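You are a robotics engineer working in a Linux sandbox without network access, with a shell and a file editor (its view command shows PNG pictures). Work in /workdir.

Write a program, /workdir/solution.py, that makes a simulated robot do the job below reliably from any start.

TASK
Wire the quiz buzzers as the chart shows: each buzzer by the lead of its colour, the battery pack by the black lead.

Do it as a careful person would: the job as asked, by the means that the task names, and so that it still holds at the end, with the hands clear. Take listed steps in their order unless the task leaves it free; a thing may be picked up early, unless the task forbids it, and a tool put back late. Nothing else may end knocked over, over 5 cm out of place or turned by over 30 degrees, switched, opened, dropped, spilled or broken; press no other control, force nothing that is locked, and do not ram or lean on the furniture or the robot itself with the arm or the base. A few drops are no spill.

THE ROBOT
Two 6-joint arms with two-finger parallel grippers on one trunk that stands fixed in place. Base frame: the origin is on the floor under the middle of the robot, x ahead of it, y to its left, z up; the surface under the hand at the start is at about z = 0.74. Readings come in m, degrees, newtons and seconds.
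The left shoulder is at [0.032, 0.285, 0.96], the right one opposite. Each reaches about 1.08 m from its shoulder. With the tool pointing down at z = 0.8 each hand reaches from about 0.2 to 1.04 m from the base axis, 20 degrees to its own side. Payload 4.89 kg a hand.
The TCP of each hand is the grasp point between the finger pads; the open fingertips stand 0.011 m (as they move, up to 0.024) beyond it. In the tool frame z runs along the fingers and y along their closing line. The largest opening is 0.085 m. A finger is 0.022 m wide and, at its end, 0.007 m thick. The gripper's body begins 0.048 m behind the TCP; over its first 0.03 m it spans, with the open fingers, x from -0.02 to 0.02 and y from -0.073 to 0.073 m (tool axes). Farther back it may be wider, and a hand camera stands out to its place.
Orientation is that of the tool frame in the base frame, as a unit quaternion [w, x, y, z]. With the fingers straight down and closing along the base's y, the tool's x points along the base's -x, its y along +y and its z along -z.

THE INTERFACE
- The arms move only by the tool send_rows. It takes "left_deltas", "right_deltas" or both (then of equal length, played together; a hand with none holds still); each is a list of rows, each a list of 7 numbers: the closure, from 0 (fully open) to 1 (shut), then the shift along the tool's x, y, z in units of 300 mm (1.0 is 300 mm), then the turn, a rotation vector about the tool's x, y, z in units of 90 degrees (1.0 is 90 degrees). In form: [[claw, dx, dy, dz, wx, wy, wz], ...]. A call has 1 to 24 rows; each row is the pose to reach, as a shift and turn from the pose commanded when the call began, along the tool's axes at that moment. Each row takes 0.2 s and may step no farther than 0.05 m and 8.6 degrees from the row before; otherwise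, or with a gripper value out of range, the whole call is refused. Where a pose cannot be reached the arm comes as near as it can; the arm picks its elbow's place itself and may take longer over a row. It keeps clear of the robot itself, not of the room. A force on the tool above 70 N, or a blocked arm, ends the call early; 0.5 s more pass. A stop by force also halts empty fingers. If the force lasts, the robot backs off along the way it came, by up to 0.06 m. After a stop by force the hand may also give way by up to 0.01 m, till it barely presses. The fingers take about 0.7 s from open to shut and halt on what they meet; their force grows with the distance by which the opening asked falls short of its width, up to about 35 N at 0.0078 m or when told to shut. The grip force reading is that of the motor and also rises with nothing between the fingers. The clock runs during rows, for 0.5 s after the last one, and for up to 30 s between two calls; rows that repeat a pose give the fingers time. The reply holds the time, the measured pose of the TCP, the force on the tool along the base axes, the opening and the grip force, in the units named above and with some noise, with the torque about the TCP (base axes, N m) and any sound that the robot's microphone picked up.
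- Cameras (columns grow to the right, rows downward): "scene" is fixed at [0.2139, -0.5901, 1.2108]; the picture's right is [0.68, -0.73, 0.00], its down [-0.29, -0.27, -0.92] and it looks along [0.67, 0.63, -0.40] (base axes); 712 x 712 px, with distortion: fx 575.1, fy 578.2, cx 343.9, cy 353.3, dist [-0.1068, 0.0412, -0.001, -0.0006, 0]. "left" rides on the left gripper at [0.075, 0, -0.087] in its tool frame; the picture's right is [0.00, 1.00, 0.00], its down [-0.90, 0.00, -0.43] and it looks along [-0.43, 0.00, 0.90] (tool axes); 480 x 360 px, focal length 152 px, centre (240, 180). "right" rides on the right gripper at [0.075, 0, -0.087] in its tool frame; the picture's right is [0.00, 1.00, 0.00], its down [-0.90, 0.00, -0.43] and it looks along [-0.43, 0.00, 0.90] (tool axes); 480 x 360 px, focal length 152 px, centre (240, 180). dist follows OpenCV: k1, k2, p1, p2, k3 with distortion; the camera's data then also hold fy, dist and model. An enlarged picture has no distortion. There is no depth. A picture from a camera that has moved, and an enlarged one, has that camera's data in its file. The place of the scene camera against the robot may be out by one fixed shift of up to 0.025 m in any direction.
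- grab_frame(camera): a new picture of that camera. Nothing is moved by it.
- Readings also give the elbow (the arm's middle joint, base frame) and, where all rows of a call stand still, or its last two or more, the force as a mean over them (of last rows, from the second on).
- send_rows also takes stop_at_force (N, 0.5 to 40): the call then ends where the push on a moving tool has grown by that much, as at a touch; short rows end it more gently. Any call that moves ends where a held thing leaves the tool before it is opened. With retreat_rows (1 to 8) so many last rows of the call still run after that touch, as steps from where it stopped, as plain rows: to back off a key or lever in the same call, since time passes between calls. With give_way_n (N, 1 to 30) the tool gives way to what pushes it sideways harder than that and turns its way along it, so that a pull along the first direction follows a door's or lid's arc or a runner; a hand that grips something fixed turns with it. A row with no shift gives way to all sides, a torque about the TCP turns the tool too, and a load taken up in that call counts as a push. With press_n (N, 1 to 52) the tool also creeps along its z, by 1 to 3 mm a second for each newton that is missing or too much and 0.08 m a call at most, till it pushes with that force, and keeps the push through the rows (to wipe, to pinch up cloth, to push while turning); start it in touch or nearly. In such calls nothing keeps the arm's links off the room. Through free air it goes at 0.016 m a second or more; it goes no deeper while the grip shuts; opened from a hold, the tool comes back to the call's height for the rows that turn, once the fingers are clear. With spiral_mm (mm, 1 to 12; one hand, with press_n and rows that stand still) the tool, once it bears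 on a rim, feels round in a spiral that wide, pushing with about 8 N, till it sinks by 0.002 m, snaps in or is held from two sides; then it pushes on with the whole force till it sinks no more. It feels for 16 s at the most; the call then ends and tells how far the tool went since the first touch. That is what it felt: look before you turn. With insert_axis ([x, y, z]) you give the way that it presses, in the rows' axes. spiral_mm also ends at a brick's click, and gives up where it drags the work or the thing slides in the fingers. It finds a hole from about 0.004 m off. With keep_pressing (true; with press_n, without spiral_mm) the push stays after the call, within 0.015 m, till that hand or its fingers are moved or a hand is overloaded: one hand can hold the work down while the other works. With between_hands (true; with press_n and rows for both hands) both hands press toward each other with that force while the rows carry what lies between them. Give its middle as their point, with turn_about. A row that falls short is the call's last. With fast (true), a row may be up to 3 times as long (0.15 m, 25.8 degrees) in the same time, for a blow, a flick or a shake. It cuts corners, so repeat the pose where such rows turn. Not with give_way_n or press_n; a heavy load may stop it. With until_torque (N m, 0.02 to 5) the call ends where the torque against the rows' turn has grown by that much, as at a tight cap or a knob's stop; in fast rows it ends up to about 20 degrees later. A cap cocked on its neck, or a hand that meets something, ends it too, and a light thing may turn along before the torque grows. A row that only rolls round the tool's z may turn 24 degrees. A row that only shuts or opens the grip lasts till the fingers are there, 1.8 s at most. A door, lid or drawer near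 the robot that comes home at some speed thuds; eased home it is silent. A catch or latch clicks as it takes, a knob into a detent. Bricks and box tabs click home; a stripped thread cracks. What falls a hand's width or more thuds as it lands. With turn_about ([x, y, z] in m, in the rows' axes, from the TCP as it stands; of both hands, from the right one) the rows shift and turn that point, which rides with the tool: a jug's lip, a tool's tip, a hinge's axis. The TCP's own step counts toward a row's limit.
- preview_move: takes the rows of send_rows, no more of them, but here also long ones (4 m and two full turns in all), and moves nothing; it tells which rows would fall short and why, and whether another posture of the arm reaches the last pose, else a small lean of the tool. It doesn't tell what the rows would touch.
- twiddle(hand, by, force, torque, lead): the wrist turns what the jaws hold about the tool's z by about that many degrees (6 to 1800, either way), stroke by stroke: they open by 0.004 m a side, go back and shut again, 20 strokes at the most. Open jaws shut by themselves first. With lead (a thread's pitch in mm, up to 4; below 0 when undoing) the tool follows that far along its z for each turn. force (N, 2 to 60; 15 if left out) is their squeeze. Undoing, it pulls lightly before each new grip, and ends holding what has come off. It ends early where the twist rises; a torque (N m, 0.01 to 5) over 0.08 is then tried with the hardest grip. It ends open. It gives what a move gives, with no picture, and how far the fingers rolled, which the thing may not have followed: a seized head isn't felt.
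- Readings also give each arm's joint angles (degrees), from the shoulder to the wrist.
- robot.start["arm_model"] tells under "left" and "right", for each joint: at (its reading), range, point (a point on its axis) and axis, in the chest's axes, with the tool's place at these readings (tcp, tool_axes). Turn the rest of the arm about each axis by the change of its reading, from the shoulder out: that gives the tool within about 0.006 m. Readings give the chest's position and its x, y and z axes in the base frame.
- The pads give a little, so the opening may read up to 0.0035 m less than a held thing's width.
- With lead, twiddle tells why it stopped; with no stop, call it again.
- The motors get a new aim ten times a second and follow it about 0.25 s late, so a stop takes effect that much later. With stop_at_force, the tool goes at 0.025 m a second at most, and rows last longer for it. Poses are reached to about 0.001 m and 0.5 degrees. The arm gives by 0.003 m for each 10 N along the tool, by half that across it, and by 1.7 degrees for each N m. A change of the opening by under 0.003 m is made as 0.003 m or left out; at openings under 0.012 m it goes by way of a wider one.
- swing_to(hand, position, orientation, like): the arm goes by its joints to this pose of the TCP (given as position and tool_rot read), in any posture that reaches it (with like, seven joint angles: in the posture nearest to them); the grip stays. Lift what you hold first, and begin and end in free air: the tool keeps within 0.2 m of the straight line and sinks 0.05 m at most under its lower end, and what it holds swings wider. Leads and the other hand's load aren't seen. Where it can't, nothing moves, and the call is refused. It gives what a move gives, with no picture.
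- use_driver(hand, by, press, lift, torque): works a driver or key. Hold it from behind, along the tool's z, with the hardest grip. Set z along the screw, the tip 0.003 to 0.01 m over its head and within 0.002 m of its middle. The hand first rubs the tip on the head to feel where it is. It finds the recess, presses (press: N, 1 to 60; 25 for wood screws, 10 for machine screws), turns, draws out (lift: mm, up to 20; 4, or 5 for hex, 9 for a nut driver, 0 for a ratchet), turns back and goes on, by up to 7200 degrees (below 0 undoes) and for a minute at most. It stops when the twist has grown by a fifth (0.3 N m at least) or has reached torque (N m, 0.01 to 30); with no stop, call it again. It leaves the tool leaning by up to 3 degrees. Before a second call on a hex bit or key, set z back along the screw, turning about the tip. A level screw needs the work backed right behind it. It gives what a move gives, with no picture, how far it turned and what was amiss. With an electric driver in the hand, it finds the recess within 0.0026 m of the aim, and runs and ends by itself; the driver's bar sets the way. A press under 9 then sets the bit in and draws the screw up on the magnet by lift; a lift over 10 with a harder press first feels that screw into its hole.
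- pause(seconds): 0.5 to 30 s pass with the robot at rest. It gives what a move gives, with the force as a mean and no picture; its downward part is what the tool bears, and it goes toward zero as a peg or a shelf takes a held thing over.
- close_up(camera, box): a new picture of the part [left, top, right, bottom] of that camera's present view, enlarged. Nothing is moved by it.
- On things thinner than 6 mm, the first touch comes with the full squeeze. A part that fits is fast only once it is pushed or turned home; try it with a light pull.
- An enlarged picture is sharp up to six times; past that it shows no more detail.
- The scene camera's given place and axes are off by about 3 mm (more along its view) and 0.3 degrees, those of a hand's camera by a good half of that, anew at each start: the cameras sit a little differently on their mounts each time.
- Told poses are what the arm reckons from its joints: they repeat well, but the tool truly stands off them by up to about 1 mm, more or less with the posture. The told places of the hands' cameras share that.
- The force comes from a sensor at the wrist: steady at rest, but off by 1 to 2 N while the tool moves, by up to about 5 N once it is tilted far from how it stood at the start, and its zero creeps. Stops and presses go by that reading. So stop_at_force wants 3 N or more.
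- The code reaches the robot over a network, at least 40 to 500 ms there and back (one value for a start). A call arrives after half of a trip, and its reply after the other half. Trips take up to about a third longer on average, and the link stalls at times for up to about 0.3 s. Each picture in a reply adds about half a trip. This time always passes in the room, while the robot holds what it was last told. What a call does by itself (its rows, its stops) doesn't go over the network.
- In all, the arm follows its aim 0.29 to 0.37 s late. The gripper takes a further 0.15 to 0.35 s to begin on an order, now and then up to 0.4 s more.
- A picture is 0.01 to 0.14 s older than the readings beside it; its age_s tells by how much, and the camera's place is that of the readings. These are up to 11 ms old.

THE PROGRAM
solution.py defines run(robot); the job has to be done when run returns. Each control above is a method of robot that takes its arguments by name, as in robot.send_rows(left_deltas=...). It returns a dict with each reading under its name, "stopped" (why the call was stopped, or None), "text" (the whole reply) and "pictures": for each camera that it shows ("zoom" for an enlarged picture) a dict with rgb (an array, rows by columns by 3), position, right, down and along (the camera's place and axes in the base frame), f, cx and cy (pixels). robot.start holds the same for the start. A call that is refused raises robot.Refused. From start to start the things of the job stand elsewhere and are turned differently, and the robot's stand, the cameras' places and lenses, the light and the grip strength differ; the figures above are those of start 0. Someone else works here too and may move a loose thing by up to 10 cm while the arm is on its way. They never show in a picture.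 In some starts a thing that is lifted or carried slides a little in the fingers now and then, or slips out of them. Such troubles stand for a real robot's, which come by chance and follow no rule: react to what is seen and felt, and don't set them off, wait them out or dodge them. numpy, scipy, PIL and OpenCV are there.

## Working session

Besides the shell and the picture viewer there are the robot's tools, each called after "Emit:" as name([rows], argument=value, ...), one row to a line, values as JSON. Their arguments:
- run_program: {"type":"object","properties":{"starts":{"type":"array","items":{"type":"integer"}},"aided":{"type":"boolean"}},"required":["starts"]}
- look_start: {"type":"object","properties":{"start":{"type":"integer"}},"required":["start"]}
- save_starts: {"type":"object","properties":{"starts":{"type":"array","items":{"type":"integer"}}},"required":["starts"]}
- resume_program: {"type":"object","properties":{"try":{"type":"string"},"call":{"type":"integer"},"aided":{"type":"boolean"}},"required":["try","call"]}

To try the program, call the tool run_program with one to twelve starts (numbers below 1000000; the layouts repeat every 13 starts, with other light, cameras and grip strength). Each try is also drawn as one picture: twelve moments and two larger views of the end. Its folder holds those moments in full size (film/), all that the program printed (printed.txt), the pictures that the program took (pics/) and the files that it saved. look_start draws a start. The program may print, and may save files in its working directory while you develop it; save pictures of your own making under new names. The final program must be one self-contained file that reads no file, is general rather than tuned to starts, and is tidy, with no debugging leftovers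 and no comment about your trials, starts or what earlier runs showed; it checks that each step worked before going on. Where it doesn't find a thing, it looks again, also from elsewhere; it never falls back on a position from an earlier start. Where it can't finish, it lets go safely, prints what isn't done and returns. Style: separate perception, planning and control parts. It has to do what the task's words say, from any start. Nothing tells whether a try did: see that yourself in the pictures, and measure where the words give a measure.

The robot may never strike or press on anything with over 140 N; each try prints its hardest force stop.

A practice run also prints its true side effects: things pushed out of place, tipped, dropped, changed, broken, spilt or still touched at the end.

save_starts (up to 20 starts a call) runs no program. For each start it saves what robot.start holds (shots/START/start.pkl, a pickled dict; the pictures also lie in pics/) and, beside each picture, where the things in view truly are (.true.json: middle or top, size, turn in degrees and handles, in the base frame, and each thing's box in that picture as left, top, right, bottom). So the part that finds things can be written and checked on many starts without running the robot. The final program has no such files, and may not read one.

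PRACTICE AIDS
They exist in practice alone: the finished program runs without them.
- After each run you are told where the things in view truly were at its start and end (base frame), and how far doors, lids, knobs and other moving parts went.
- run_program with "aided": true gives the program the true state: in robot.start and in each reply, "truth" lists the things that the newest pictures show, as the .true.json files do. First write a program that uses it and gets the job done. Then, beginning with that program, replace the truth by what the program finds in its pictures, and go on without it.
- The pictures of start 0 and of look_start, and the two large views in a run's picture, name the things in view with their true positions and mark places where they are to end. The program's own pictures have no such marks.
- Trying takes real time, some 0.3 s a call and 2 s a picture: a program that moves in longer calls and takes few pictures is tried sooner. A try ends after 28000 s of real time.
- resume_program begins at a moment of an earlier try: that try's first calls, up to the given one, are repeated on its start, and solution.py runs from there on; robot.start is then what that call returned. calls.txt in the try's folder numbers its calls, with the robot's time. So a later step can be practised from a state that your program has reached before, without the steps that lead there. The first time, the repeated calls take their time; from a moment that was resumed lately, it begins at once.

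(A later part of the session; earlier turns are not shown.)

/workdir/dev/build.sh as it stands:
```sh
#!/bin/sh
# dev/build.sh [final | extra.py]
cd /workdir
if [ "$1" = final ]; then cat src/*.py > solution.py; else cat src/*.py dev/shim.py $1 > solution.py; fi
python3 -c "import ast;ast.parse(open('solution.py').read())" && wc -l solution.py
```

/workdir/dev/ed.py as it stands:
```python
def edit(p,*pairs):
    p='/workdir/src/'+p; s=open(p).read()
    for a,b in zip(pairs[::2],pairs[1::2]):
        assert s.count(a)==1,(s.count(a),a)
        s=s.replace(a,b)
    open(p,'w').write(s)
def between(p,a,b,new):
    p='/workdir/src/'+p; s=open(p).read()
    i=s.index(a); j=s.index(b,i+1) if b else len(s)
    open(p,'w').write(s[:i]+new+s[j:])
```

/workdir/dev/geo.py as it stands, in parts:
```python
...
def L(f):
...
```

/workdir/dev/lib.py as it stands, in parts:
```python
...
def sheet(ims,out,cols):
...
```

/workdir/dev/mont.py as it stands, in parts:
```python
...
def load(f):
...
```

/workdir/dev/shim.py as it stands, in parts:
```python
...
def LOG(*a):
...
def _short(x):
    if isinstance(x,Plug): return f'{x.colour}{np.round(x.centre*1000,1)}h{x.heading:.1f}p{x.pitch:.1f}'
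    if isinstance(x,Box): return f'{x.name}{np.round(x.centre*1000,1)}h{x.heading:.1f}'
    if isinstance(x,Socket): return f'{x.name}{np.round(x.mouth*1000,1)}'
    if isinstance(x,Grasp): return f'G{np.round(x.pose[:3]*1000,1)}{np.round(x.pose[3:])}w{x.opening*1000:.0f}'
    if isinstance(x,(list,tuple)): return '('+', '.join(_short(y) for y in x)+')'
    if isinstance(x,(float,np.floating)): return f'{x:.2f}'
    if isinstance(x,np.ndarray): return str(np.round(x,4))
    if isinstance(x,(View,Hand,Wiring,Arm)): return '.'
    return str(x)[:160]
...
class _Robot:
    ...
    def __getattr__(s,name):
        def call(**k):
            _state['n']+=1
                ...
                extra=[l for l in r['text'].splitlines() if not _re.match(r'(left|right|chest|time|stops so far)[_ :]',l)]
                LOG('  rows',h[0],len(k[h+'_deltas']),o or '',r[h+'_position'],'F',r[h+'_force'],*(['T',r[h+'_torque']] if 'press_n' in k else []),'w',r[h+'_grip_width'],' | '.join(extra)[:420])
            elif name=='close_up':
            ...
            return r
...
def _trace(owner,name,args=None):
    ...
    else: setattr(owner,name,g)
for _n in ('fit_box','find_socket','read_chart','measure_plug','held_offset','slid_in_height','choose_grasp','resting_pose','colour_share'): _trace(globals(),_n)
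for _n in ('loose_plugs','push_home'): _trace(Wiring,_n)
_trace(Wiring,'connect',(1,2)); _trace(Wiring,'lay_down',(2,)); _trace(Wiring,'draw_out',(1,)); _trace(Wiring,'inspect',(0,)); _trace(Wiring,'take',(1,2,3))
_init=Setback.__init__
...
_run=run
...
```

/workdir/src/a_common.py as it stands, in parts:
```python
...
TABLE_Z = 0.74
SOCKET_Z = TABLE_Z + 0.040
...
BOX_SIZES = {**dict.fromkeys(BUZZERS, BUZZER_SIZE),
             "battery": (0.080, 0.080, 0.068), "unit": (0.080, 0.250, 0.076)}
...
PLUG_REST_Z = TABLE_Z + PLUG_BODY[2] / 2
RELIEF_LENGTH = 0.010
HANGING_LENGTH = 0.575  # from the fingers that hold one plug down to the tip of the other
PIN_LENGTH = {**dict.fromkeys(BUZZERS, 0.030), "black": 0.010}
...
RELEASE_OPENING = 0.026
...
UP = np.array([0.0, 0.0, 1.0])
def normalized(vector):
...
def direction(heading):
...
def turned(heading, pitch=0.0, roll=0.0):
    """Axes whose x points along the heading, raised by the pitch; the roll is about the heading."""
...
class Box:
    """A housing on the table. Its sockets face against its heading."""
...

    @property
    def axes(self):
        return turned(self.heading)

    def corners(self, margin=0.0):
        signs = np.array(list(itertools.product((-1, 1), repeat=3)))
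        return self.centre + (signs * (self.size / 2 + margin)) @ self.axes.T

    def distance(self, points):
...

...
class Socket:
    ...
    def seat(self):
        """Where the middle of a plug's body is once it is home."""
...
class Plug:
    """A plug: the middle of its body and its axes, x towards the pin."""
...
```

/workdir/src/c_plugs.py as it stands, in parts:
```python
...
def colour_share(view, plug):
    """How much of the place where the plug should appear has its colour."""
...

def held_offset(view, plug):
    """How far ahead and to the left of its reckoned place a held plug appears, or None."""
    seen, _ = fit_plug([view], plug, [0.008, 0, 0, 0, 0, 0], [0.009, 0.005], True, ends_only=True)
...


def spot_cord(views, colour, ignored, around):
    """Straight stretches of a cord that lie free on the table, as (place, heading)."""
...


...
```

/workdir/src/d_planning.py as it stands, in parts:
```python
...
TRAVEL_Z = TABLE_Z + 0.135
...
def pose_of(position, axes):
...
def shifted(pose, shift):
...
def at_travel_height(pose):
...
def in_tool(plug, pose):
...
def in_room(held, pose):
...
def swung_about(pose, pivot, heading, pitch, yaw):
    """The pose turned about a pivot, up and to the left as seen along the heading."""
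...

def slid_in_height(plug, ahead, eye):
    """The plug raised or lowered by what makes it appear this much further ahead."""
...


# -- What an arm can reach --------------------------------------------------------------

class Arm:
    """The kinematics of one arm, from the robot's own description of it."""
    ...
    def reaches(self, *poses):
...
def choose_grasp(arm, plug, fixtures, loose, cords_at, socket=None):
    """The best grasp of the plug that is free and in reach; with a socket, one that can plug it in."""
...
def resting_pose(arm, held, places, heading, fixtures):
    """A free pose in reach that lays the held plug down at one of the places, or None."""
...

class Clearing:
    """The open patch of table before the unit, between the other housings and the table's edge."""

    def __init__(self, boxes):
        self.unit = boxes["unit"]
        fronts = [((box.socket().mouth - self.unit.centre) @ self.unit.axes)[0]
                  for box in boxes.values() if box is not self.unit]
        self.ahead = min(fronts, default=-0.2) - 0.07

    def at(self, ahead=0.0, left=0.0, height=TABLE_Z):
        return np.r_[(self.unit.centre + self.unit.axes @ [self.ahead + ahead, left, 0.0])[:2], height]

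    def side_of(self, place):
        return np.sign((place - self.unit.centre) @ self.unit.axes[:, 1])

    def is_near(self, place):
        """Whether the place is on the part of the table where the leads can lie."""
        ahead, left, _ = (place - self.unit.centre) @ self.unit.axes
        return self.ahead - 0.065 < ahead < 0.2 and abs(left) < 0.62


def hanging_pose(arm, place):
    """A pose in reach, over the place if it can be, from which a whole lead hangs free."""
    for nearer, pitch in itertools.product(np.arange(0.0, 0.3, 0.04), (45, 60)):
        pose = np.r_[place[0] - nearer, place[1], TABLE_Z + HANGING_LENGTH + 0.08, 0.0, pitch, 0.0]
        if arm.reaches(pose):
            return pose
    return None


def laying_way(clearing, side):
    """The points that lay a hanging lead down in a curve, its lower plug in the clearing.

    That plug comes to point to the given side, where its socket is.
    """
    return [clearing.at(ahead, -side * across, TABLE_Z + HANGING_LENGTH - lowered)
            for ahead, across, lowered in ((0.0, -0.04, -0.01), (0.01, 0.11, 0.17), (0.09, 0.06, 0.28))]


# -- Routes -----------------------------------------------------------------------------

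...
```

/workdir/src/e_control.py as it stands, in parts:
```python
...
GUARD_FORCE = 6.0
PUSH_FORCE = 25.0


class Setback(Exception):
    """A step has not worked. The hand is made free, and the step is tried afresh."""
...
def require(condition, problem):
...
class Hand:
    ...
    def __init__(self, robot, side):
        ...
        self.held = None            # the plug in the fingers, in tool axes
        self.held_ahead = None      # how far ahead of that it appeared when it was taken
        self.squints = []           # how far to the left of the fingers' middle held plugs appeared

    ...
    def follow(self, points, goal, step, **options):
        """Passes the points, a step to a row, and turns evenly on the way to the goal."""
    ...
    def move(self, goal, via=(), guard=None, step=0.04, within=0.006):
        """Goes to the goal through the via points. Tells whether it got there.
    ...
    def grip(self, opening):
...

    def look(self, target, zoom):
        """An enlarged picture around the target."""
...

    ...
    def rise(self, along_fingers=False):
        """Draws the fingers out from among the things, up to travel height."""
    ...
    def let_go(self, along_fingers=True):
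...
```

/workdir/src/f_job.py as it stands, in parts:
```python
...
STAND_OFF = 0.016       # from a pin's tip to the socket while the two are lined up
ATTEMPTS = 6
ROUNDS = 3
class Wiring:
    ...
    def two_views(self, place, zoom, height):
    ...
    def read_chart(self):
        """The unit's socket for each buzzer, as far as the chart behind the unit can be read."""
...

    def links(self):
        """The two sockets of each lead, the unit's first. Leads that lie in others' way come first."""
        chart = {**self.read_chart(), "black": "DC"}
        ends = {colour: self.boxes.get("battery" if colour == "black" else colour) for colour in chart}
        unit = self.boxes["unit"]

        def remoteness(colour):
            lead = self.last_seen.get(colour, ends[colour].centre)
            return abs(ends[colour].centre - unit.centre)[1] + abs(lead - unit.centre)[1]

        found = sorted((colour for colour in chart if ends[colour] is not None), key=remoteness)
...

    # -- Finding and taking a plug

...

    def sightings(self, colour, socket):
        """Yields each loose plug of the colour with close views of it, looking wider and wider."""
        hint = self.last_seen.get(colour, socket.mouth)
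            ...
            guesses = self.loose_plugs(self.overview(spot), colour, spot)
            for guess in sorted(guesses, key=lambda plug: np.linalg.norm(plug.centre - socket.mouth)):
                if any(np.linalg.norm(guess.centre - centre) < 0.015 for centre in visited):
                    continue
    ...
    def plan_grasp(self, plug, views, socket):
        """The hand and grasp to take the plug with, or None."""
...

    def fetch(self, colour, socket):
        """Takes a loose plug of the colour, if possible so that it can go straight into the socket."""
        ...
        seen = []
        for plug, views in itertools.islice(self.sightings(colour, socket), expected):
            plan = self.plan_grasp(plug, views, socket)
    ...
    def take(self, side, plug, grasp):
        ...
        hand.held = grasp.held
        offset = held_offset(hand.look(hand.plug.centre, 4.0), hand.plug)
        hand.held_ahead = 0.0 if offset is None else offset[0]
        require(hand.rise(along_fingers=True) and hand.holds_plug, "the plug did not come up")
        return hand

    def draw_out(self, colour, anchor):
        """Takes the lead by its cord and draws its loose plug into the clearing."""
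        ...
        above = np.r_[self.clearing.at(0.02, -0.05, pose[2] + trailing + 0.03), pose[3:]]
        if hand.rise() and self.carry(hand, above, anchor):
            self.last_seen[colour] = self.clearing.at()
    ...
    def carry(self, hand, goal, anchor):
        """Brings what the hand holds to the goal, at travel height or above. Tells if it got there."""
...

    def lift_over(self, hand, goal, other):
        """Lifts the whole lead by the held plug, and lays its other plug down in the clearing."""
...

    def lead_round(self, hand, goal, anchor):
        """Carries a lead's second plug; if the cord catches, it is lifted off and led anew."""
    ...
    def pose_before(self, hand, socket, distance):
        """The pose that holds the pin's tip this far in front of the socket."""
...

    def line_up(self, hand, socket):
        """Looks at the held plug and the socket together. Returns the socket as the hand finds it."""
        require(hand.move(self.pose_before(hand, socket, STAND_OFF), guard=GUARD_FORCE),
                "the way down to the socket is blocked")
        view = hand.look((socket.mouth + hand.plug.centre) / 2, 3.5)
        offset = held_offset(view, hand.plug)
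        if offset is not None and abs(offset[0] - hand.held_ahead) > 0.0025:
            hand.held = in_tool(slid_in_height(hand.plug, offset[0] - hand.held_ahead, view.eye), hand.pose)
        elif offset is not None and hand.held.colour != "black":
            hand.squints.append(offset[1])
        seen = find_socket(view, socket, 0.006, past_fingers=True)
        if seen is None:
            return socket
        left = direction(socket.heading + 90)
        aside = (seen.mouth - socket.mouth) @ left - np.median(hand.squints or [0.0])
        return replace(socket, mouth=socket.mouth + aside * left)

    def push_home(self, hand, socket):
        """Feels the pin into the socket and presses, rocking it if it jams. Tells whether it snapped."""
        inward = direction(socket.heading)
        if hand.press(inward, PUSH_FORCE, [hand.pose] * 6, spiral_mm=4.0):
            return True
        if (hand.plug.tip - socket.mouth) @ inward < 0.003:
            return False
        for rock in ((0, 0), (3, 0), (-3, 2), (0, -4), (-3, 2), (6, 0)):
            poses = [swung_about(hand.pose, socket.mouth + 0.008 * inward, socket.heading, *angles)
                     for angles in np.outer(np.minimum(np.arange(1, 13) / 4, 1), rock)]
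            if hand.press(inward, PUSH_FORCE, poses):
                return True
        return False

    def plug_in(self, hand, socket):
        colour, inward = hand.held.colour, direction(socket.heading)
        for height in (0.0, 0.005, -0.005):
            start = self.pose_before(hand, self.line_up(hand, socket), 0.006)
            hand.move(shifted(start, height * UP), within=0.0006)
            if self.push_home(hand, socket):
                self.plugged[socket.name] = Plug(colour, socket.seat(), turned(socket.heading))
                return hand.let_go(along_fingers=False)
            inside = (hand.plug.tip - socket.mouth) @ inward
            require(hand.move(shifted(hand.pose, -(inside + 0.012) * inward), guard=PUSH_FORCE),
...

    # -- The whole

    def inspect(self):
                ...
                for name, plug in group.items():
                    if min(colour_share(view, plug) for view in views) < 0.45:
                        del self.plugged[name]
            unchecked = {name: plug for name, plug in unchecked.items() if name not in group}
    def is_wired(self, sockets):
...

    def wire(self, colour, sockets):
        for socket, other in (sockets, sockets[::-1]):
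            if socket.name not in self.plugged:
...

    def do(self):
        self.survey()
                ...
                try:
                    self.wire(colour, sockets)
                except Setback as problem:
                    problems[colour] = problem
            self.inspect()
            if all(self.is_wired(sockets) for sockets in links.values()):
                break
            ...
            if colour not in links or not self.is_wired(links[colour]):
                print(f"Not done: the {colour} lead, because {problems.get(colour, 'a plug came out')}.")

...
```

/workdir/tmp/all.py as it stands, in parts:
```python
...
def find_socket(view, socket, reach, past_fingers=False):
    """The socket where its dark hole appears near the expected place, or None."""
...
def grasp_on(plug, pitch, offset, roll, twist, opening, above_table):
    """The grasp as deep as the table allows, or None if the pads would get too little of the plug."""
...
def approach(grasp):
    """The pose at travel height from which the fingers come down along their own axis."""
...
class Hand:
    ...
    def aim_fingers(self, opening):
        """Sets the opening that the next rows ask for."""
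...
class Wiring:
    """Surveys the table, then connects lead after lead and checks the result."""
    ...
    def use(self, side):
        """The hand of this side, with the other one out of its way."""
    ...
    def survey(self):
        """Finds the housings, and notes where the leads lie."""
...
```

View /workdir/tmp/pin1.png

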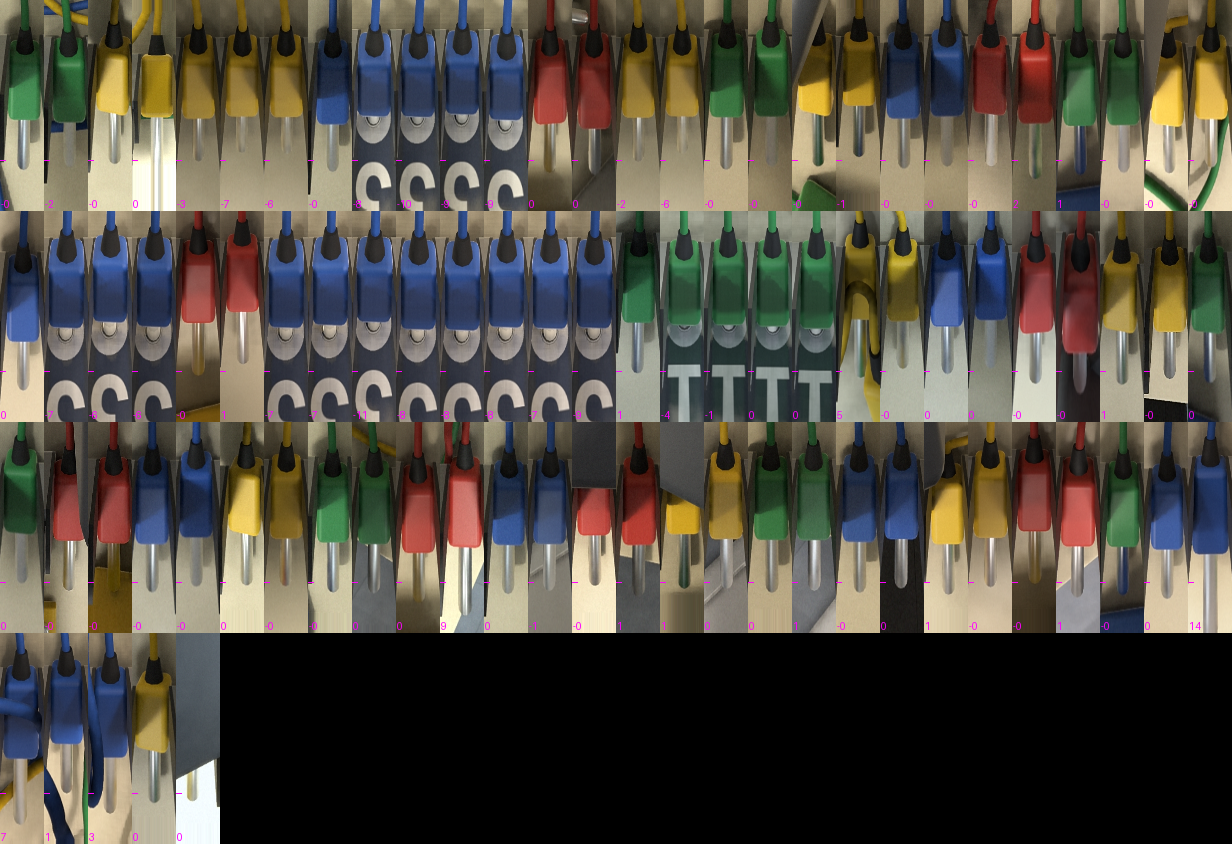

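View /workdir/tmp/pin0.png

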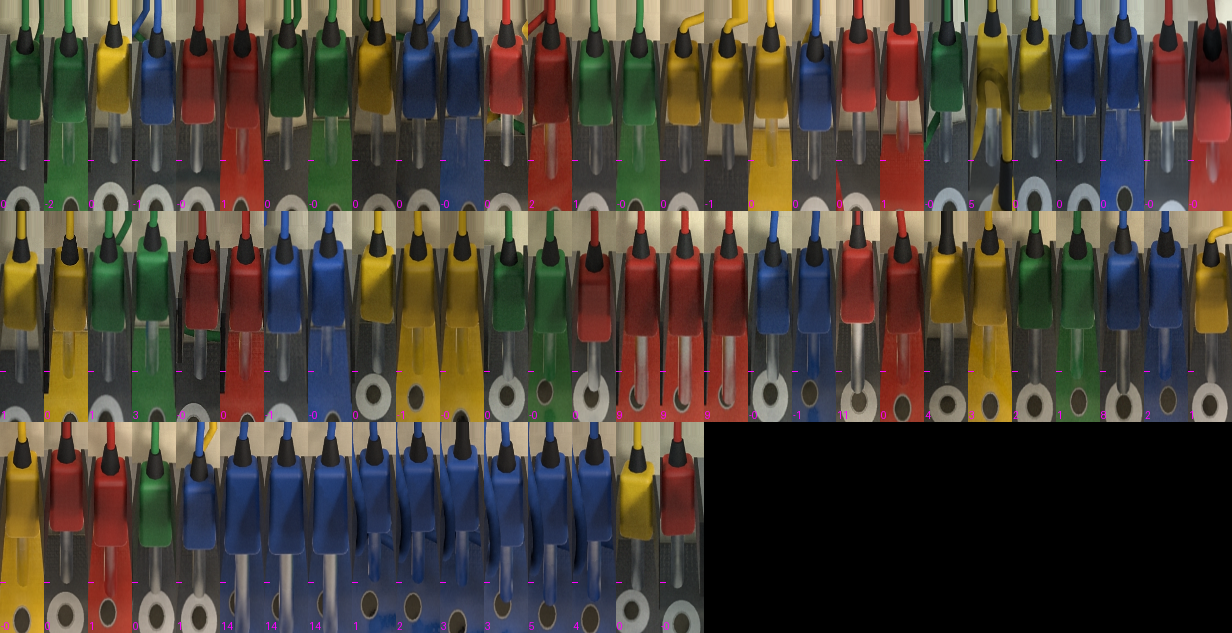

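```bash
cd /workdir && cat > tmp/h3.py <<'E'
import sys,re,glob; sys.path.insert(0,'/workdir/dev')
from lib import *
ims=[]
for D in sys.argv[1:]:
    lines=open(f'runs/{D}/log.txt').read().splitlines(); seen=set()
    for k,l in enumerate(lines):
        m=re.search(r'CONNECT \((\w+), (\w+)\[',l)
        if m and m[1] not in seen:
            seen.add(m[1]); pics=[x.split()[-1] for x in lines[k:] if ' pic z' in x]; p=L(f'runs/{D}/{pics[0]}.pkl')
            t=[(t['centre'],t['yaw']+90,t['tilt']) for t in p['truth'] if t['name']==m[1]+' plug' and t['centre'][0]<0.84]
            print(D,m[1],t)
            im=Image.fromarray(p['rgb']).crop((60,0,420,230)).rotate(180).resize((300,192)); ims.append(im)
sheet(ims,'tmp/a.png',5)
E
python3 tmp/h3.py 011_start13 011_start17 011_start18
```

```text
011_start13 yellow [([0.63, 0.073, 0.748], 84.0, 90)]
011_start13 green [([0.579, 0.082, 0.748], -20.0, 90)]
011_start13 red [([0.59, 0.003, 0.748], -84.0, 90)]
011_start13 blue [([0.56, 0.044, 0.748], 237.0, 88)]
011_start13 black [([0.554, 0.035, 0.749], -40.0, 90)]
011_start17 red [([0.589, -0.056, 0.748], 200.0, 90)]
011_start17 yellow [([0.56, -0.004, 0.748], 59.0, 90)]
011_start17 green [([0.568, 0.092, 0.748], 96.0, 90)]
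011_start17 blue [([0.567, 0.081, 0.748], 254.0, 90)]
011_start17 black [([0.57, 0.043, 0.748], -58.0, 90)]
011_start18 yellow [([0.629, 0.094, 0.748], 95.0, 90)]
011_start18 red [([0.584, 0.004, 0.748], -66.0, 90)]
011_start18 green [([0.531, 0.094, 0.553], 105.0, 1)]
011_start18 blue [([0.59, 0.087, 0.754], -14.0, 104)]
011_start18 black [([0.565, 0.067, 0.755], 191.0, 55)]
```

View /workdir/tmp/a.png

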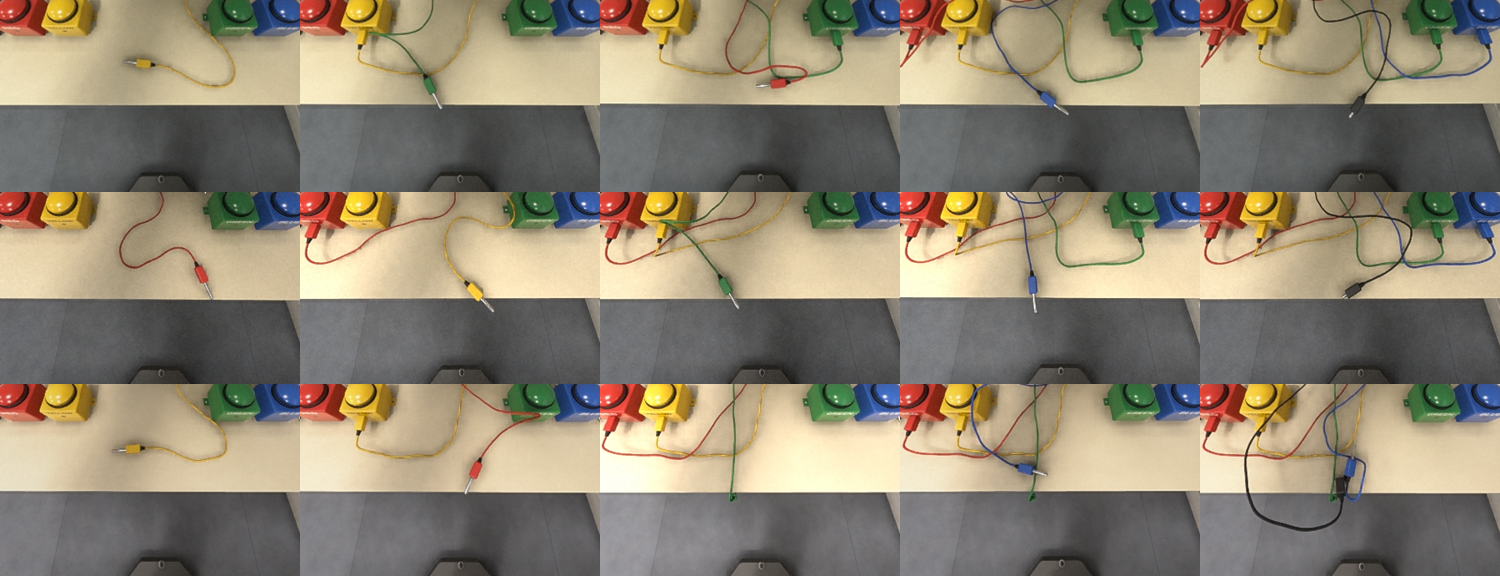

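```bash
cd /workdir && python3 - <<'E'
import sys; sys.path.insert(0,'dev')
from ed import *
edit('a_common.py','HANGING_LENGTH = 0.575  #','HANGING_LENGTH = 0.53   #')
edit('c_plugs.py','''def held_offset(view, plug):
    """How far ahead and to the left of its reckoned place a held plug appears, or None."""''','''def plug_offset(view, plug):
    """How far ahead and to the left of its reckoned place a plug appears, or None."""''')
between('d_planning.py','def slid_in_height','# -- What an arm can reach','''def swaying(pose, pivot, heading, angle):
    """Poses that swing the tool twice round a narrow cone with its point at the pivot."""
    rows = np.arange(1, 23)
    sizes = angle * np.minimum(np.minimum(rows, rows[-1] - rows) / 3, 1)
    return [swung_about(pose, pivot, heading, size * np.cos(phase), size * np.sin(phase))
            for size, phase in zip(sizes, rows * 2 * np.pi / 10)]


''')
between('d_planning.py','class Clearing:','# -- Routes','''class Clearing:
    """The open strip of table between the housings' fronts and the table's edge."""

    def __init__(self, boxes):
        self.unit = boxes["unit"]
        fronts = [self.local(box.socket().mouth)[0] for box in boxes.values() if box is not self.unit]
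        self.ahead = min(fronts, default=-0.2) - 0.07

    def local(self, place):
        """How far a place is ahead of the unit's middle, and to the left of it."""
        return ((place - self.unit.centre) @ self.unit.axes)[:2]

    def at(self, ahead=0.0, left=0.0, height=TABLE_Z):
        return np.r_[(self.unit.centre + self.unit.axes @ [self.ahead + ahead, left, 0.0])[:2], height]

    def before(self, socket, ahead=0.0, outward=0.0, height=TABLE_Z):
        left = self.local(socket.mouth)[1]
        return self.at(ahead, left + np.sign(left) * outward, height)

    def is_near(self, place):
        """Whether the place is on the part of the table where the leads can lie."""
        ahead, left = self.local(place)
        return self.ahead - 0.065 < ahead < 0.2 and abs(left) < 0.62


def hanging_pose(arm, place):
    """A pose in reach, over the place if it can be, from which a whole lead hangs free."""
    for nearer, pitch in itertools.product(np.arange(0.0, 0.5, 0.04), (45, 60)):
        spot = place[:2] + nearer * normalized(arm.points[0, :2] - place[:2])
        pose = np.r_[spot, TABLE_Z + HANGING_LENGTH + 0.125, 0.0, pitch, 0.0]
        if arm.reaches(pose):
            return pose
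    return None


def laying_way(clearing, near, far):
    """The points that lay a hanging lead along the clearing, from the far socket to the near one."""
    behind = 0.035      # the cord hangs this far behind the fingers
    start = clearing.before(far, behind, 0.03, TABLE_Z + HANGING_LENGTH)
    corner = clearing.before(near, behind)
    along = np.linalg.norm((corner - start)[:2])
    left_over = np.linalg.norm((near.mouth - corner)[:2]) - 0.06
    corner[2] = TRAVEL_Z + (start[2] - TRAVEL_Z) * left_over / (along + left_over)
    return [start, corner]


def wiring_order(clearing, sockets, leads):
    """The colours, on each side from the inside out, and the leads nearest to the unit first.

    So the table before each housing is still free when its turn comes, and no lead is laid
    across one that is still to be picked up.
    """
    lefts = {colour: clearing.local(socket.mouth)[1] for colour, socket in sockets.items()}
    order = []
    while lefts:
        innermost = [colour for colour, left in lefts.items()
                     if not any(0 < other / left < 1 for other in lefts.values())]
        order.append(min(innermost, key=lambda colour: abs(
            clearing.local(leads.get(colour, sockets[colour].mouth))[1])))
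        del lefts[order[-1]]
    return order


''')
edit('e_control.py','''PUSH_FORCE = 25.0
''','''FEEL_FORCE = 11.0
PUSH_FORCE = 26.0
SIDEWAYS_GIVE = 0.00015     # of the arm, for each newton
''','''        self.held_ahead = None      # how far ahead of that it appeared when it was taken
''','','''    @property
    def plug(self):''','''    @property
    def force(self):
        return np.array(self.reading[f"{self.side}_force"])

    @property
    def plug(self):''')
between('f_job.py','    def links(self):','    # -- Finding and taking','''    def links(self):
        """The two sockets of each lead, the unit's first, in the order of work."""
        chart = {**self.read_chart(), "black": "DC"}
        housings = {colour: "battery" if colour == "black" else colour for colour in chart}
        ends = {colour: self.boxes[name].socket() for colour, name in housings.items()
                if name in self.boxes}
        return {colour: (self.boxes["unit"].socket(chart[colour]), ends[colour])
                for colour in wiring_order(self.clearing, ends, self.last_seen)}

''')
edit('f_job.py','''    def sightings(self, colour, socket):
        """Yields each loose plug of the colour with close views of it, looking wider and wider."""''','''    def sightings(self, colour, socket, nearest_first):
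        """Yields each loose plug of the colour with close views of it, looking wider and wider."""''',
'''            for guess in sorted(guesses, key=lambda plug: np.linalg.norm(plug.centre - socket.mouth)):
''','''            guesses.sort(key=lambda plug: np.linalg.norm(plug.centre - socket.mouth),
                         reverse=not nearest_first)
            for guess in guesses:
''','''    def fetch(self, colour, socket):''','''    def fetch(self, colour, socket, nearest_first):''','self.sightings(colour, socket), expected','self.sightings(colour, socket, nearest_first), expected',
'''        offset = held_offset(hand.look(hand.plug.centre, 4.0), hand.plug)
        hand.held_ahead = 0.0 if offset is None else offset[0]
        require(hand.rise(along_fingers=True) and hand.holds_plug, "the plug did not come up")
        return hand

    def draw_out(self, colour, anchor):''','''        if plug.centre[2] > SOCKET_Z - 0.008 and any(box.distance(plug.tip) < 0.002
                                                      for box in self.boxes.values()):
            hand.pull(-direction(plug.heading) * (PIN_LENGTH[plug.colour] + 0.008))
        require(hand.rise(along_fingers=True) and hand.holds_plug, "the plug did not come up")
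        return hand

    def unplug(self, socket, next_socket):
        """Takes the plug out of a socket again."""
        plug = self.plugged[socket.name]
        views = self.two_views(plug.centre, 3.0, 0.22)
        del self.plugged[socket.name]
        plan = self.plan_grasp(plug, views, next_socket)
        if plan is None:
            self.plugged[socket.name] = plug
            raise Setback("neither of its plugs can be grasped")
        self.last_seen[plug.colour] = plug.centre
        return self.take(*plan)

    def draw_out(self, colour):''','if hand.rise() and self.carry(hand, above, anchor):','if hand.rise() and self.carry(hand, above, None):')
between('f_job.py','    def lift_over','    def lead_round','''    def lift_over(self, hand, goal, near, far):
        """Lifts the whole lead by the held plug, and lays its other plug down before the far socket."""
        points = laying_way(self.clearing, near, far)
        up, over = hanging_pose(hand.arm, hand.pose), hanging_pose(hand.arm, points[0])
        require(up is not None and over is not None, "the lead cannot be lifted")
        require(hand.move(np.r_[hand.pose[:2], TRAVEL_Z + 0.1, 0, 15, 0], guard=GUARD_FORCE)
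                and hand.move(up, guard=GUARD_FORCE) and hand.move(over, guard=GUARD_FORCE),
                "the lead is caught")
        require(hand.holds_plug, "the plug slipped out of the fingers")
        self.last_seen[hand.held.colour] = points[0]
        require(hand.move(at_travel_height(goal), points, step=0.012), "the way down is blocked")

''')
between('f_job.py','    def line_up','    # -- The whole','''    def line_up(self, hand, socket):
        """Looks at the held plug and the socket together. Returns the socket as the hand finds it."""
        require(hand.move(self.pose_before(hand, socket, STAND_OFF), guard=GUARD_FORCE),
                "the way down to the socket is blocked")
        view = hand.look((socket.mouth + hand.plug.centre) / 2, 3.5)
        offset = plug_offset(view, hand.plug)
        if offset is not None and hand.held.colour != "black":
            hand.squints.append(offset[1])
        seen = find_socket(view, socket, 0.006, past_fingers=True)
        if seen is None:
            return socket
        left = direction(socket.heading + 90)
        aside = (seen.mouth - socket.mouth) @ left - np.median(hand.squints or [0.0])
        return replace(socket, mouth=socket.mouth + aside * left)

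    def plug_in(self, hand, socket):
        colour = hand.held.colour
        for height in (0.0, -0.008, 0.008):
            seen = self.line_up(hand, socket)
            lined_up = self.pose_before(hand, seen, 0.006)
            hand.move(shifted(lined_up, height * UP), within=0.0006)
            insertion = Insertion(hand, seen, lined_up, self.fixtures)
            entered = insertion.feel_in()
            if entered and insertion.push_home():
                self.plugged[socket.name] = Plug(colour, socket.seat(), turned(socket.heading))
                return hand.let_go(along_fingers=False)
            insertion.withdraw()
            require(not entered, "the plug jams in the socket")
        raise Setback("the pin does not find the socket")

    def lay_down(self, hand, socket, anchor, attempt):
        """Puts the held plug on the table, in the open if it can be brought there."""
        at_unit = self.clearing.unit.distance(socket.mouth) < 0.01
        places = [self.clearing.before(socket, 0.11 if at_unit else 0.0, outward)
                  for outward in np.roll((0.0, 0.02, -0.03), -attempt)]
        heading = socket.heading + (0 if at_unit else 90 * np.sign(self.clearing.local(socket.mouth)[1]))
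        pose = resting_pose(hand.arm, hand.held, places, heading, self.fixtures)
        if pose is None or not (hand.rise() and self.carry(hand, pose, anchor)):
            pose = shifted(hand.pose, (PLUG_REST_Z - hand.plug.centre[2]) * UP)
        hand.move(pose, guard=GUARD_FORCE)
        self.last_seen[hand.held.colour] = hand.pose[:3]
        hand.let_go()

    def free_hands(self, socket, anchor, attempt):
        for hand in self.hands.values():
            if hand.held is not None and hand.holds_plug:
                self.lay_down(hand, socket, anchor, attempt)
            elif hand.held is not None or hand.is_low:
                hand.let_go()

    def next_step(self, sockets):
        """The socket to be filled next, and the lead's other socket if it is filled already."""
        free = [socket for socket in sockets if socket.name not in self.plugged]
        filled = [socket for socket in sockets if socket.name in self.plugged]
        return free[0], (filled[0] if filled else None)

    def connect(self, colour, sockets, setbacks):
        """Puts one plug of the lead in. After several setbacks in a row, the lead is laid anew."""
        socket, anchor = self.next_step(sockets)
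        if anchor is not None and setbacks % 3 == 2:
            hand = self.unplug(anchor, sockets[0])
            socket, anchor = sockets[0], None
        else:
            try:
                hand = self.fetch(colour, socket, nearest_first=anchor is not None or setbacks % 2 == 0)
            except OutOfGrasp:
                if anchor is None:
                    self.draw_out(colour)
                raise
        goal = self.pose_before(hand, socket, STAND_OFF)
        if anchor is None:
            self.lift_over(hand, goal, *sockets)
        else:
            self.lead_round(hand, goal, anchor)
        self.plug_in(hand, socket)

    def wire(self, colour, sockets):
        """Connects both ends of a lead. Returns what went wrong last, if it does not get done."""
        setbacks, problem = 0, None
        for attempt in range(ATTEMPTS):
            if self.is_wired(sockets):
                break
            try:
                self.connect(colour, sockets, setbacks)
                setbacks = 0
            except Setback as setback:
                setbacks, problem = setbacks + 1, setback
                self.free_hands(*self.next_step(sockets), attempt)
        return None if self.is_wired(sockets) else problem

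''')
between('f_job.py','    def wire(self, colour, sockets):\n        for socket, other','    def do(self)','')
edit('f_job.py','''                try:
                    self.wire(colour, sockets)
                except Setback as problem:
                    problems[colour] = problem
''','''                problems[colour] = self.wire(colour, sockets) or "a plug came out"
''',"{problems.get(colour, 'a plug came out')}","{problems[colour]}",'ATTEMPTS = 6','ATTEMPTS = 9',
'''                    if min(colour_share(view, plug) for view in views) < 0.45:
''','''                    if not is_in_place(views, plug):
''')
edit('c_plugs.py','''def spot_cord(''','''def is_in_place(views, plug):
    """Whether the views show the plug where it was put, not drawn back from there."""
    offsets = [plug_offset(view, plug) for view in views]
    return any(offset is not None and offset[0] > -0.005 for offset in offsets)


def spot_cord(''')
edit('e_control.py','''    def look(self, target, zoom):''','''    def pull(self, shift):
        """Draws the tool straight by the shift, whatever holds it back."""
        self.follow([], shifted(self.pose, shift), step=0.004)

    def look(self, target, zoom):''')
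open('src/e_control.py','a').write('''class Insertion:
    """Puts the plug that a hand holds lined up before a socket into it, by feel and by ear."""

    def __init__(self, hand, socket, lined_up, fixtures):
        self.hand, self.socket, self.lined_up, self.fixtures = hand, socket, lined_up, fixtures
        self.inward = direction(socket.heading)
        self.pin = PIN_LENGTH[hand.held.colour]
        self.unloaded = hand.force
        self.snapped = False

    @property
    def depth(self):
        return (self.hand.plug.tip - self.socket.mouth) @ self.inward

    @property
    def is_deep(self):
        return self.snapped or self.depth > 0.4 * self.pin

    def across(self, vector):
        return vector - (vector @ self.inward) * self.inward

    def press(self, force, poses, **options):
        self.snapped |= self.hand.press(self.inward, force, poses, **options)

    def ease_to(self, pose):
        self.press(FEEL_FORCE, [*np.linspace(self.hand.pose, pose, 9)[1:], *[pose] * 6])

    def feel_in(self):
        """Pushes gently, and feels round if the pin meets the housing. Tells if it is in the socket."""
        hand = self.hand
        self.press(FEEL_FORCE, [hand.pose] * 12)
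        if self.is_deep:
            return True
        self.press(FEEL_FORCE, [hand.pose] * 6, spiral_mm=6.0)
        if not (self.snapped or hand.reading["stopped"] or self.depth > 0.004):
            return False
        upright = np.r_[hand.pose[:3], self.lined_up[3:]]
        self.ease_to(shifted(upright, hand.plug.tip - in_room(hand.held, upright).tip))
        if not self.is_deep:
            self.ease_to(shifted(hand.pose, self.across((self.lined_up - hand.pose)[:3])))
        return True

    def push(self):
        """Pushes firmly. While the pin jams, yields to the sideways force and sways the plug."""
        hand = self.hand
        for sway in (0.0, 0.0, 1.5, 2.5):
            if self.snapped or not hand.holds_plug:
                return
            yielding = np.clip(SIDEWAYS_GIVE * self.across(hand.force - self.unloaded), -0.0012, 0.0012)
            pose = shifted(hand.pose, yielding)
            self.press(PUSH_FORCE, swaying(pose, self.socket.mouth + 0.3 * self.pin * self.inward,
                                           self.socket.heading, sway) if sway else [pose] * 10)

    def regrip(self):
        """Lets the plug settle in the socket, and takes it anew, deep and square."""
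        hand = self.hand
        seen = plug_offset(hand.look(hand.plug.centre, 4.0), hand.plug)
        short = self.pin - self.depth - (0.0 if seen is None else min(seen[0], 0.0))
        plug = Plug(hand.held.colour, self.socket.seat() - max(short, 0.0) * self.inward,
                    turned(self.socket.heading))
        grasp = choose_grasp(hand.arm, plug, self.fixtures, [], lambda points: np.zeros(1), self.socket)
        if grasp is not None:
            hand.grip(RELEASE_OPENING)
            hand.move(grasp.pose, within=0.0006)
            hand.grip(0.0)
            hand.held = in_tool(plug, hand.pose)

    def push_home(self):
        """Tells whether the plug has snapped in."""
        far_in = self.depth > 0.012
        self.push()
        for _ in range(2):
            if not self.snapped and far_in:
                self.regrip()
                self.push()
        if self.snapped:
            self.press(0.7 * PUSH_FORCE, [self.hand.pose] * 5)
        return self.snapped

    def withdraw(self):
        self.hand.pull(-(max(self.depth, 0.0) + 0.012) * self.inward)


''')
s=open('dev/shim.py').read()
s=s.replace("'held_offset','slid_in_height',","'plug_offset','wiring_order',").replace("for _n in ('loose_plugs','push_home'): _trace(Wiring,_n)","_trace(Wiring,'loose_plugs'); _trace(Insertion,'push_home'); _trace(Insertion,'feel_in'); _trace(Insertion,'regrip',(0,)); _trace(Wiring,'unplug',(1,)); _trace(Wiring,'plug_in',(2,))").replace("_trace(Wiring,'connect',(1,2))","_trace(Wiring,'connect',(1,3))").replace("(View,Hand,Wiring,Arm)","(View,Hand,Wiring,Arm,Insertion)")
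s=s.replace("*(['T',r[h+'_torque']] if 'press_n' in k else [])","*(['T',r[h+'_torque'],'A',np.round(pose_of(np.zeros(3),Rotation.from_quat(np.roll(r[h+'_tool_rot'],-1)).as_matrix())[3:],1)] if 'press_n' in k else [])")
open('dev/shim.py','w').write(s)
E
dev/build.sh; cat > tmp/r1.py <<'E'
import sys,pickle; sys.path.insert(0,'/workdir/dev')
from lib import *
d=pickle.load(open('shots/0/start.pkl','rb'))
A={s:Arm(d['arm_model'][s],d['chest position'],d['chest axes']) for s in ('left','right')}
B={n:Box(n,np.array([x,y,TABLE_Z+BOX_SIZES[n][2]/2]),0,np.array(BOX_SIZES[n])) for n,(x,y) in dict(blue=(.727,-.231),green=(.727,-.131),yellow=(.727,.23),red=(.727,.33),battery=(.731,.435),unit=(.906,.051)).items()}
C=Clearing(B)
for col,n in dict(red=2,yellow=4,green=1,blue=3,battery='DC').items():
    near,far=B['unit'].socket(n),B[col].socket(); pts=laying_way(C,near,far)
    for s in A:
        o=hanging_pose(A[s],pts[0]); goal=np.r_[near.mouth[0]-.065,near.mouth[1],TRAVEL_Z,0,10,0]
        P=np.array([o[:3],*pts,goal[:3]]); cov=np.r_[0,np.cumsum(np.linalg.norm(np.diff(P,axis=0),axis=1))]; cov/=cov[-1]
        ok=[A[s].reaches(np.r_[[np.interp(t,cov,P[:,k]) for k in range(3)],o[3:]+(goal[3:]-o[3:])*t]) for t in np.linspace(0,1,21)]
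        print(col,s,np.round(pts,3).tolist(),o,''.join('.' if k else 'X' for k in ok))
E
python3 tmp/r1.py
```

```text
1758 solution.py
red left [[0.656, 0.36, 1.27], [0.656, 0.047, 1.003]] [ 0.656  0.36   1.395  0.    45.     0.   ] .....................
red right [[0.656, 0.36, 1.27], [0.656, 0.047, 1.003]] [ 0.5589  0.2329  1.395   0.     60.      0.    ] .XXXXXXX.............
yellow left [[0.656, 0.26, 1.27], [0.656, -0.041, 1.006]] [ 0.656  0.26   1.395  0.    45.     0.   ] .....................
yellow right [[0.656, 0.26, 1.27], [0.656, -0.041, 1.006]] [ 0.6033  0.1998  1.395   0.     60.      0.    ] ....X................
green left [[0.656, -0.161, 1.27], [0.656, 0.091, 1.022]] [ 0.656 -0.161  1.395  0.    60.     0.   ] .....................
green right [[0.656, -0.161, 1.27], [0.656, 0.091, 1.022]] [ 0.656 -0.161  1.395  0.    45.     0.   ] .....................
blue left [[0.656, -0.261, 1.27], [0.656, 0.003, 1.018]] [ 0.6033 -0.2008  1.395   0.     60.      0.    ] ....X................
blue right [[0.656, -0.261, 1.27], [0.656, 0.003, 1.018]] [ 0.656 -0.261  1.395  0.    45.     0.   ] .....................
battery left [[0.656, 0.465, 1.27], [0.656, 0.143, 1.001]] [ 0.656  0.465  1.395  0.    45.     0.   ] .....................
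battery right [[0.656, 0.465, 1.27], [0.656, 0.143, 1.001]] [ 0.5219  0.2659  1.395   0.     60.      0.    ] .XXXXXXXXXXX.........
```

```bash
cd /workdir && python3 - <<'E'
import sys; sys.path.insert(0,'dev')
from ed import *
between('d_planning.py','def hanging_pose','def laying_way','''def hanging_pose(arm, place):
    """A pose in reach, over the place if it can be, from which a whole lead hangs free."""
    outward = normalized(place[:2] - arm.points[0, :2])
    bearing = np.degrees(np.arctan2(outward[1], outward[0]))
    for nearer, heading, pitch in itertools.product(np.arange(0.0, 0.5, 0.04), (0.0, bearing), (45, 60)):
        pose = np.r_[place[:2] - nearer * outward, TABLE_Z + HANGING_LENGTH + 0.125, heading, pitch, 0.0]
        if arm.reaches(pose):
            return pose
    return None


''')
E
python3 tmp/r1.py | sed 's/\[\[.*\]\]//'
```

```text
red left  [ 0.656  0.36   1.395  0.    45.     0.   ] .....................
red right  [ 0.6074  0.2964  1.395  52.6141 60.      0.    ] ...XX................
yellow left  [ 0.656  0.26   1.395  0.    45.     0.   ] .....................
yellow right  [ 0.656   0.26    1.395  48.7635 60.      0.    ] .....................
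green left  [ 0.656 -0.161  1.395  0.    60.     0.   ] .....................
green right  [ 0.656 -0.161  1.395  0.    45.     0.   ] .....................
blue left  [  0.656   -0.261    1.395  -48.8206  60.       0.    ] .....................
blue right  [ 0.656 -0.261  1.395  0.    45.     0.   ] .....................
battery left  [ 0.656  0.465  1.395  0.    45.     0.   ] .....................
battery right  [ 0.5666  0.3323  1.395  56.0399 60.      0.    ] .XXXXXXXXX...........
```

```bash
cd /workdir && cat > tmp/x3.py <<'E'
_L={k:_pickle.load(open(f'/workdir/shots/{k}/start.pkl','rb'))['left_position'] for k in (3,7)}
def dev_run(robot):
    which=[k for k,v in _L.items() if np.abs(np.array(v)-robot.start['left_position']).max()<0.001]
    global BUDGET; BUDGET=1500
    if not which: return _run(robot)
    BUDGET=1300
    rng=np.random.default_rng(which[0])
    W=Wiring(robot); W.survey(); W.clearing=Clearing(W.boxes); links=W.links()
    colour='yellow' if which[0]==3 else 'red'
    sockets=links[colour]; socket=sockets[0] if which[0]==3 else sockets[1]
    LOG('WIRE',W.wire(colour,sockets)); side='right' if which[0]==3 else 'left'
    for trial in range(60):
        if not W.is_wired(sockets): LOG('WIRE',W.wire(colour,sockets))
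        plug=W.plugged.pop(socket.name); h=W.use(side); W.last_seen[colour]=plug.centre
        e=dict(lift=rng.choice([0,0.005,0.0085]),gp=rng.choice([3,10]),p=rng.choice([0,0,-4,4,-8,8,12]),z=rng.choice([0,0,-0.002,0.002,0.004]),lean=rng.choice([0,0,8]))
        g=grasp_on(plug,e['gp'],0.004,0,0,0.028,0.002); g.pose=shifted(g.pose,e['lift']*UP); g.held=in_tool(plug,g.pose)
        try:
            if not h.is_low: h.aim_fingers(0.028); h.move(approach(g))
            h.move(g.pose,guard=6,within=0.0008); h.grip(0.0); h.held=in_tool(plug,h.pose)
            require(h.holds_plug,'missed'); h.pull(-0.045*direction(socket.heading))
            b=h.plug; h.held=in_tool(replace(b,centre=b.centre-e['z']*UP,axes=turned(b.heading,-e['p'])),h.pose)
            LOG('TRIAL',{k:float(v) for k,v in e.items()})
            _lg=h.let_go; h.let_go=lambda **k:(h.grip(0.028),setattr(h,'held',None))
            try: W.plug_in(h,socket)
            finally: h.let_go=_lg
        except Setback: W.free_hands(*W.next_step(sockets),0)
E
dev/build.sh tmp/x3.py
```

```text
1785 solution.py
```

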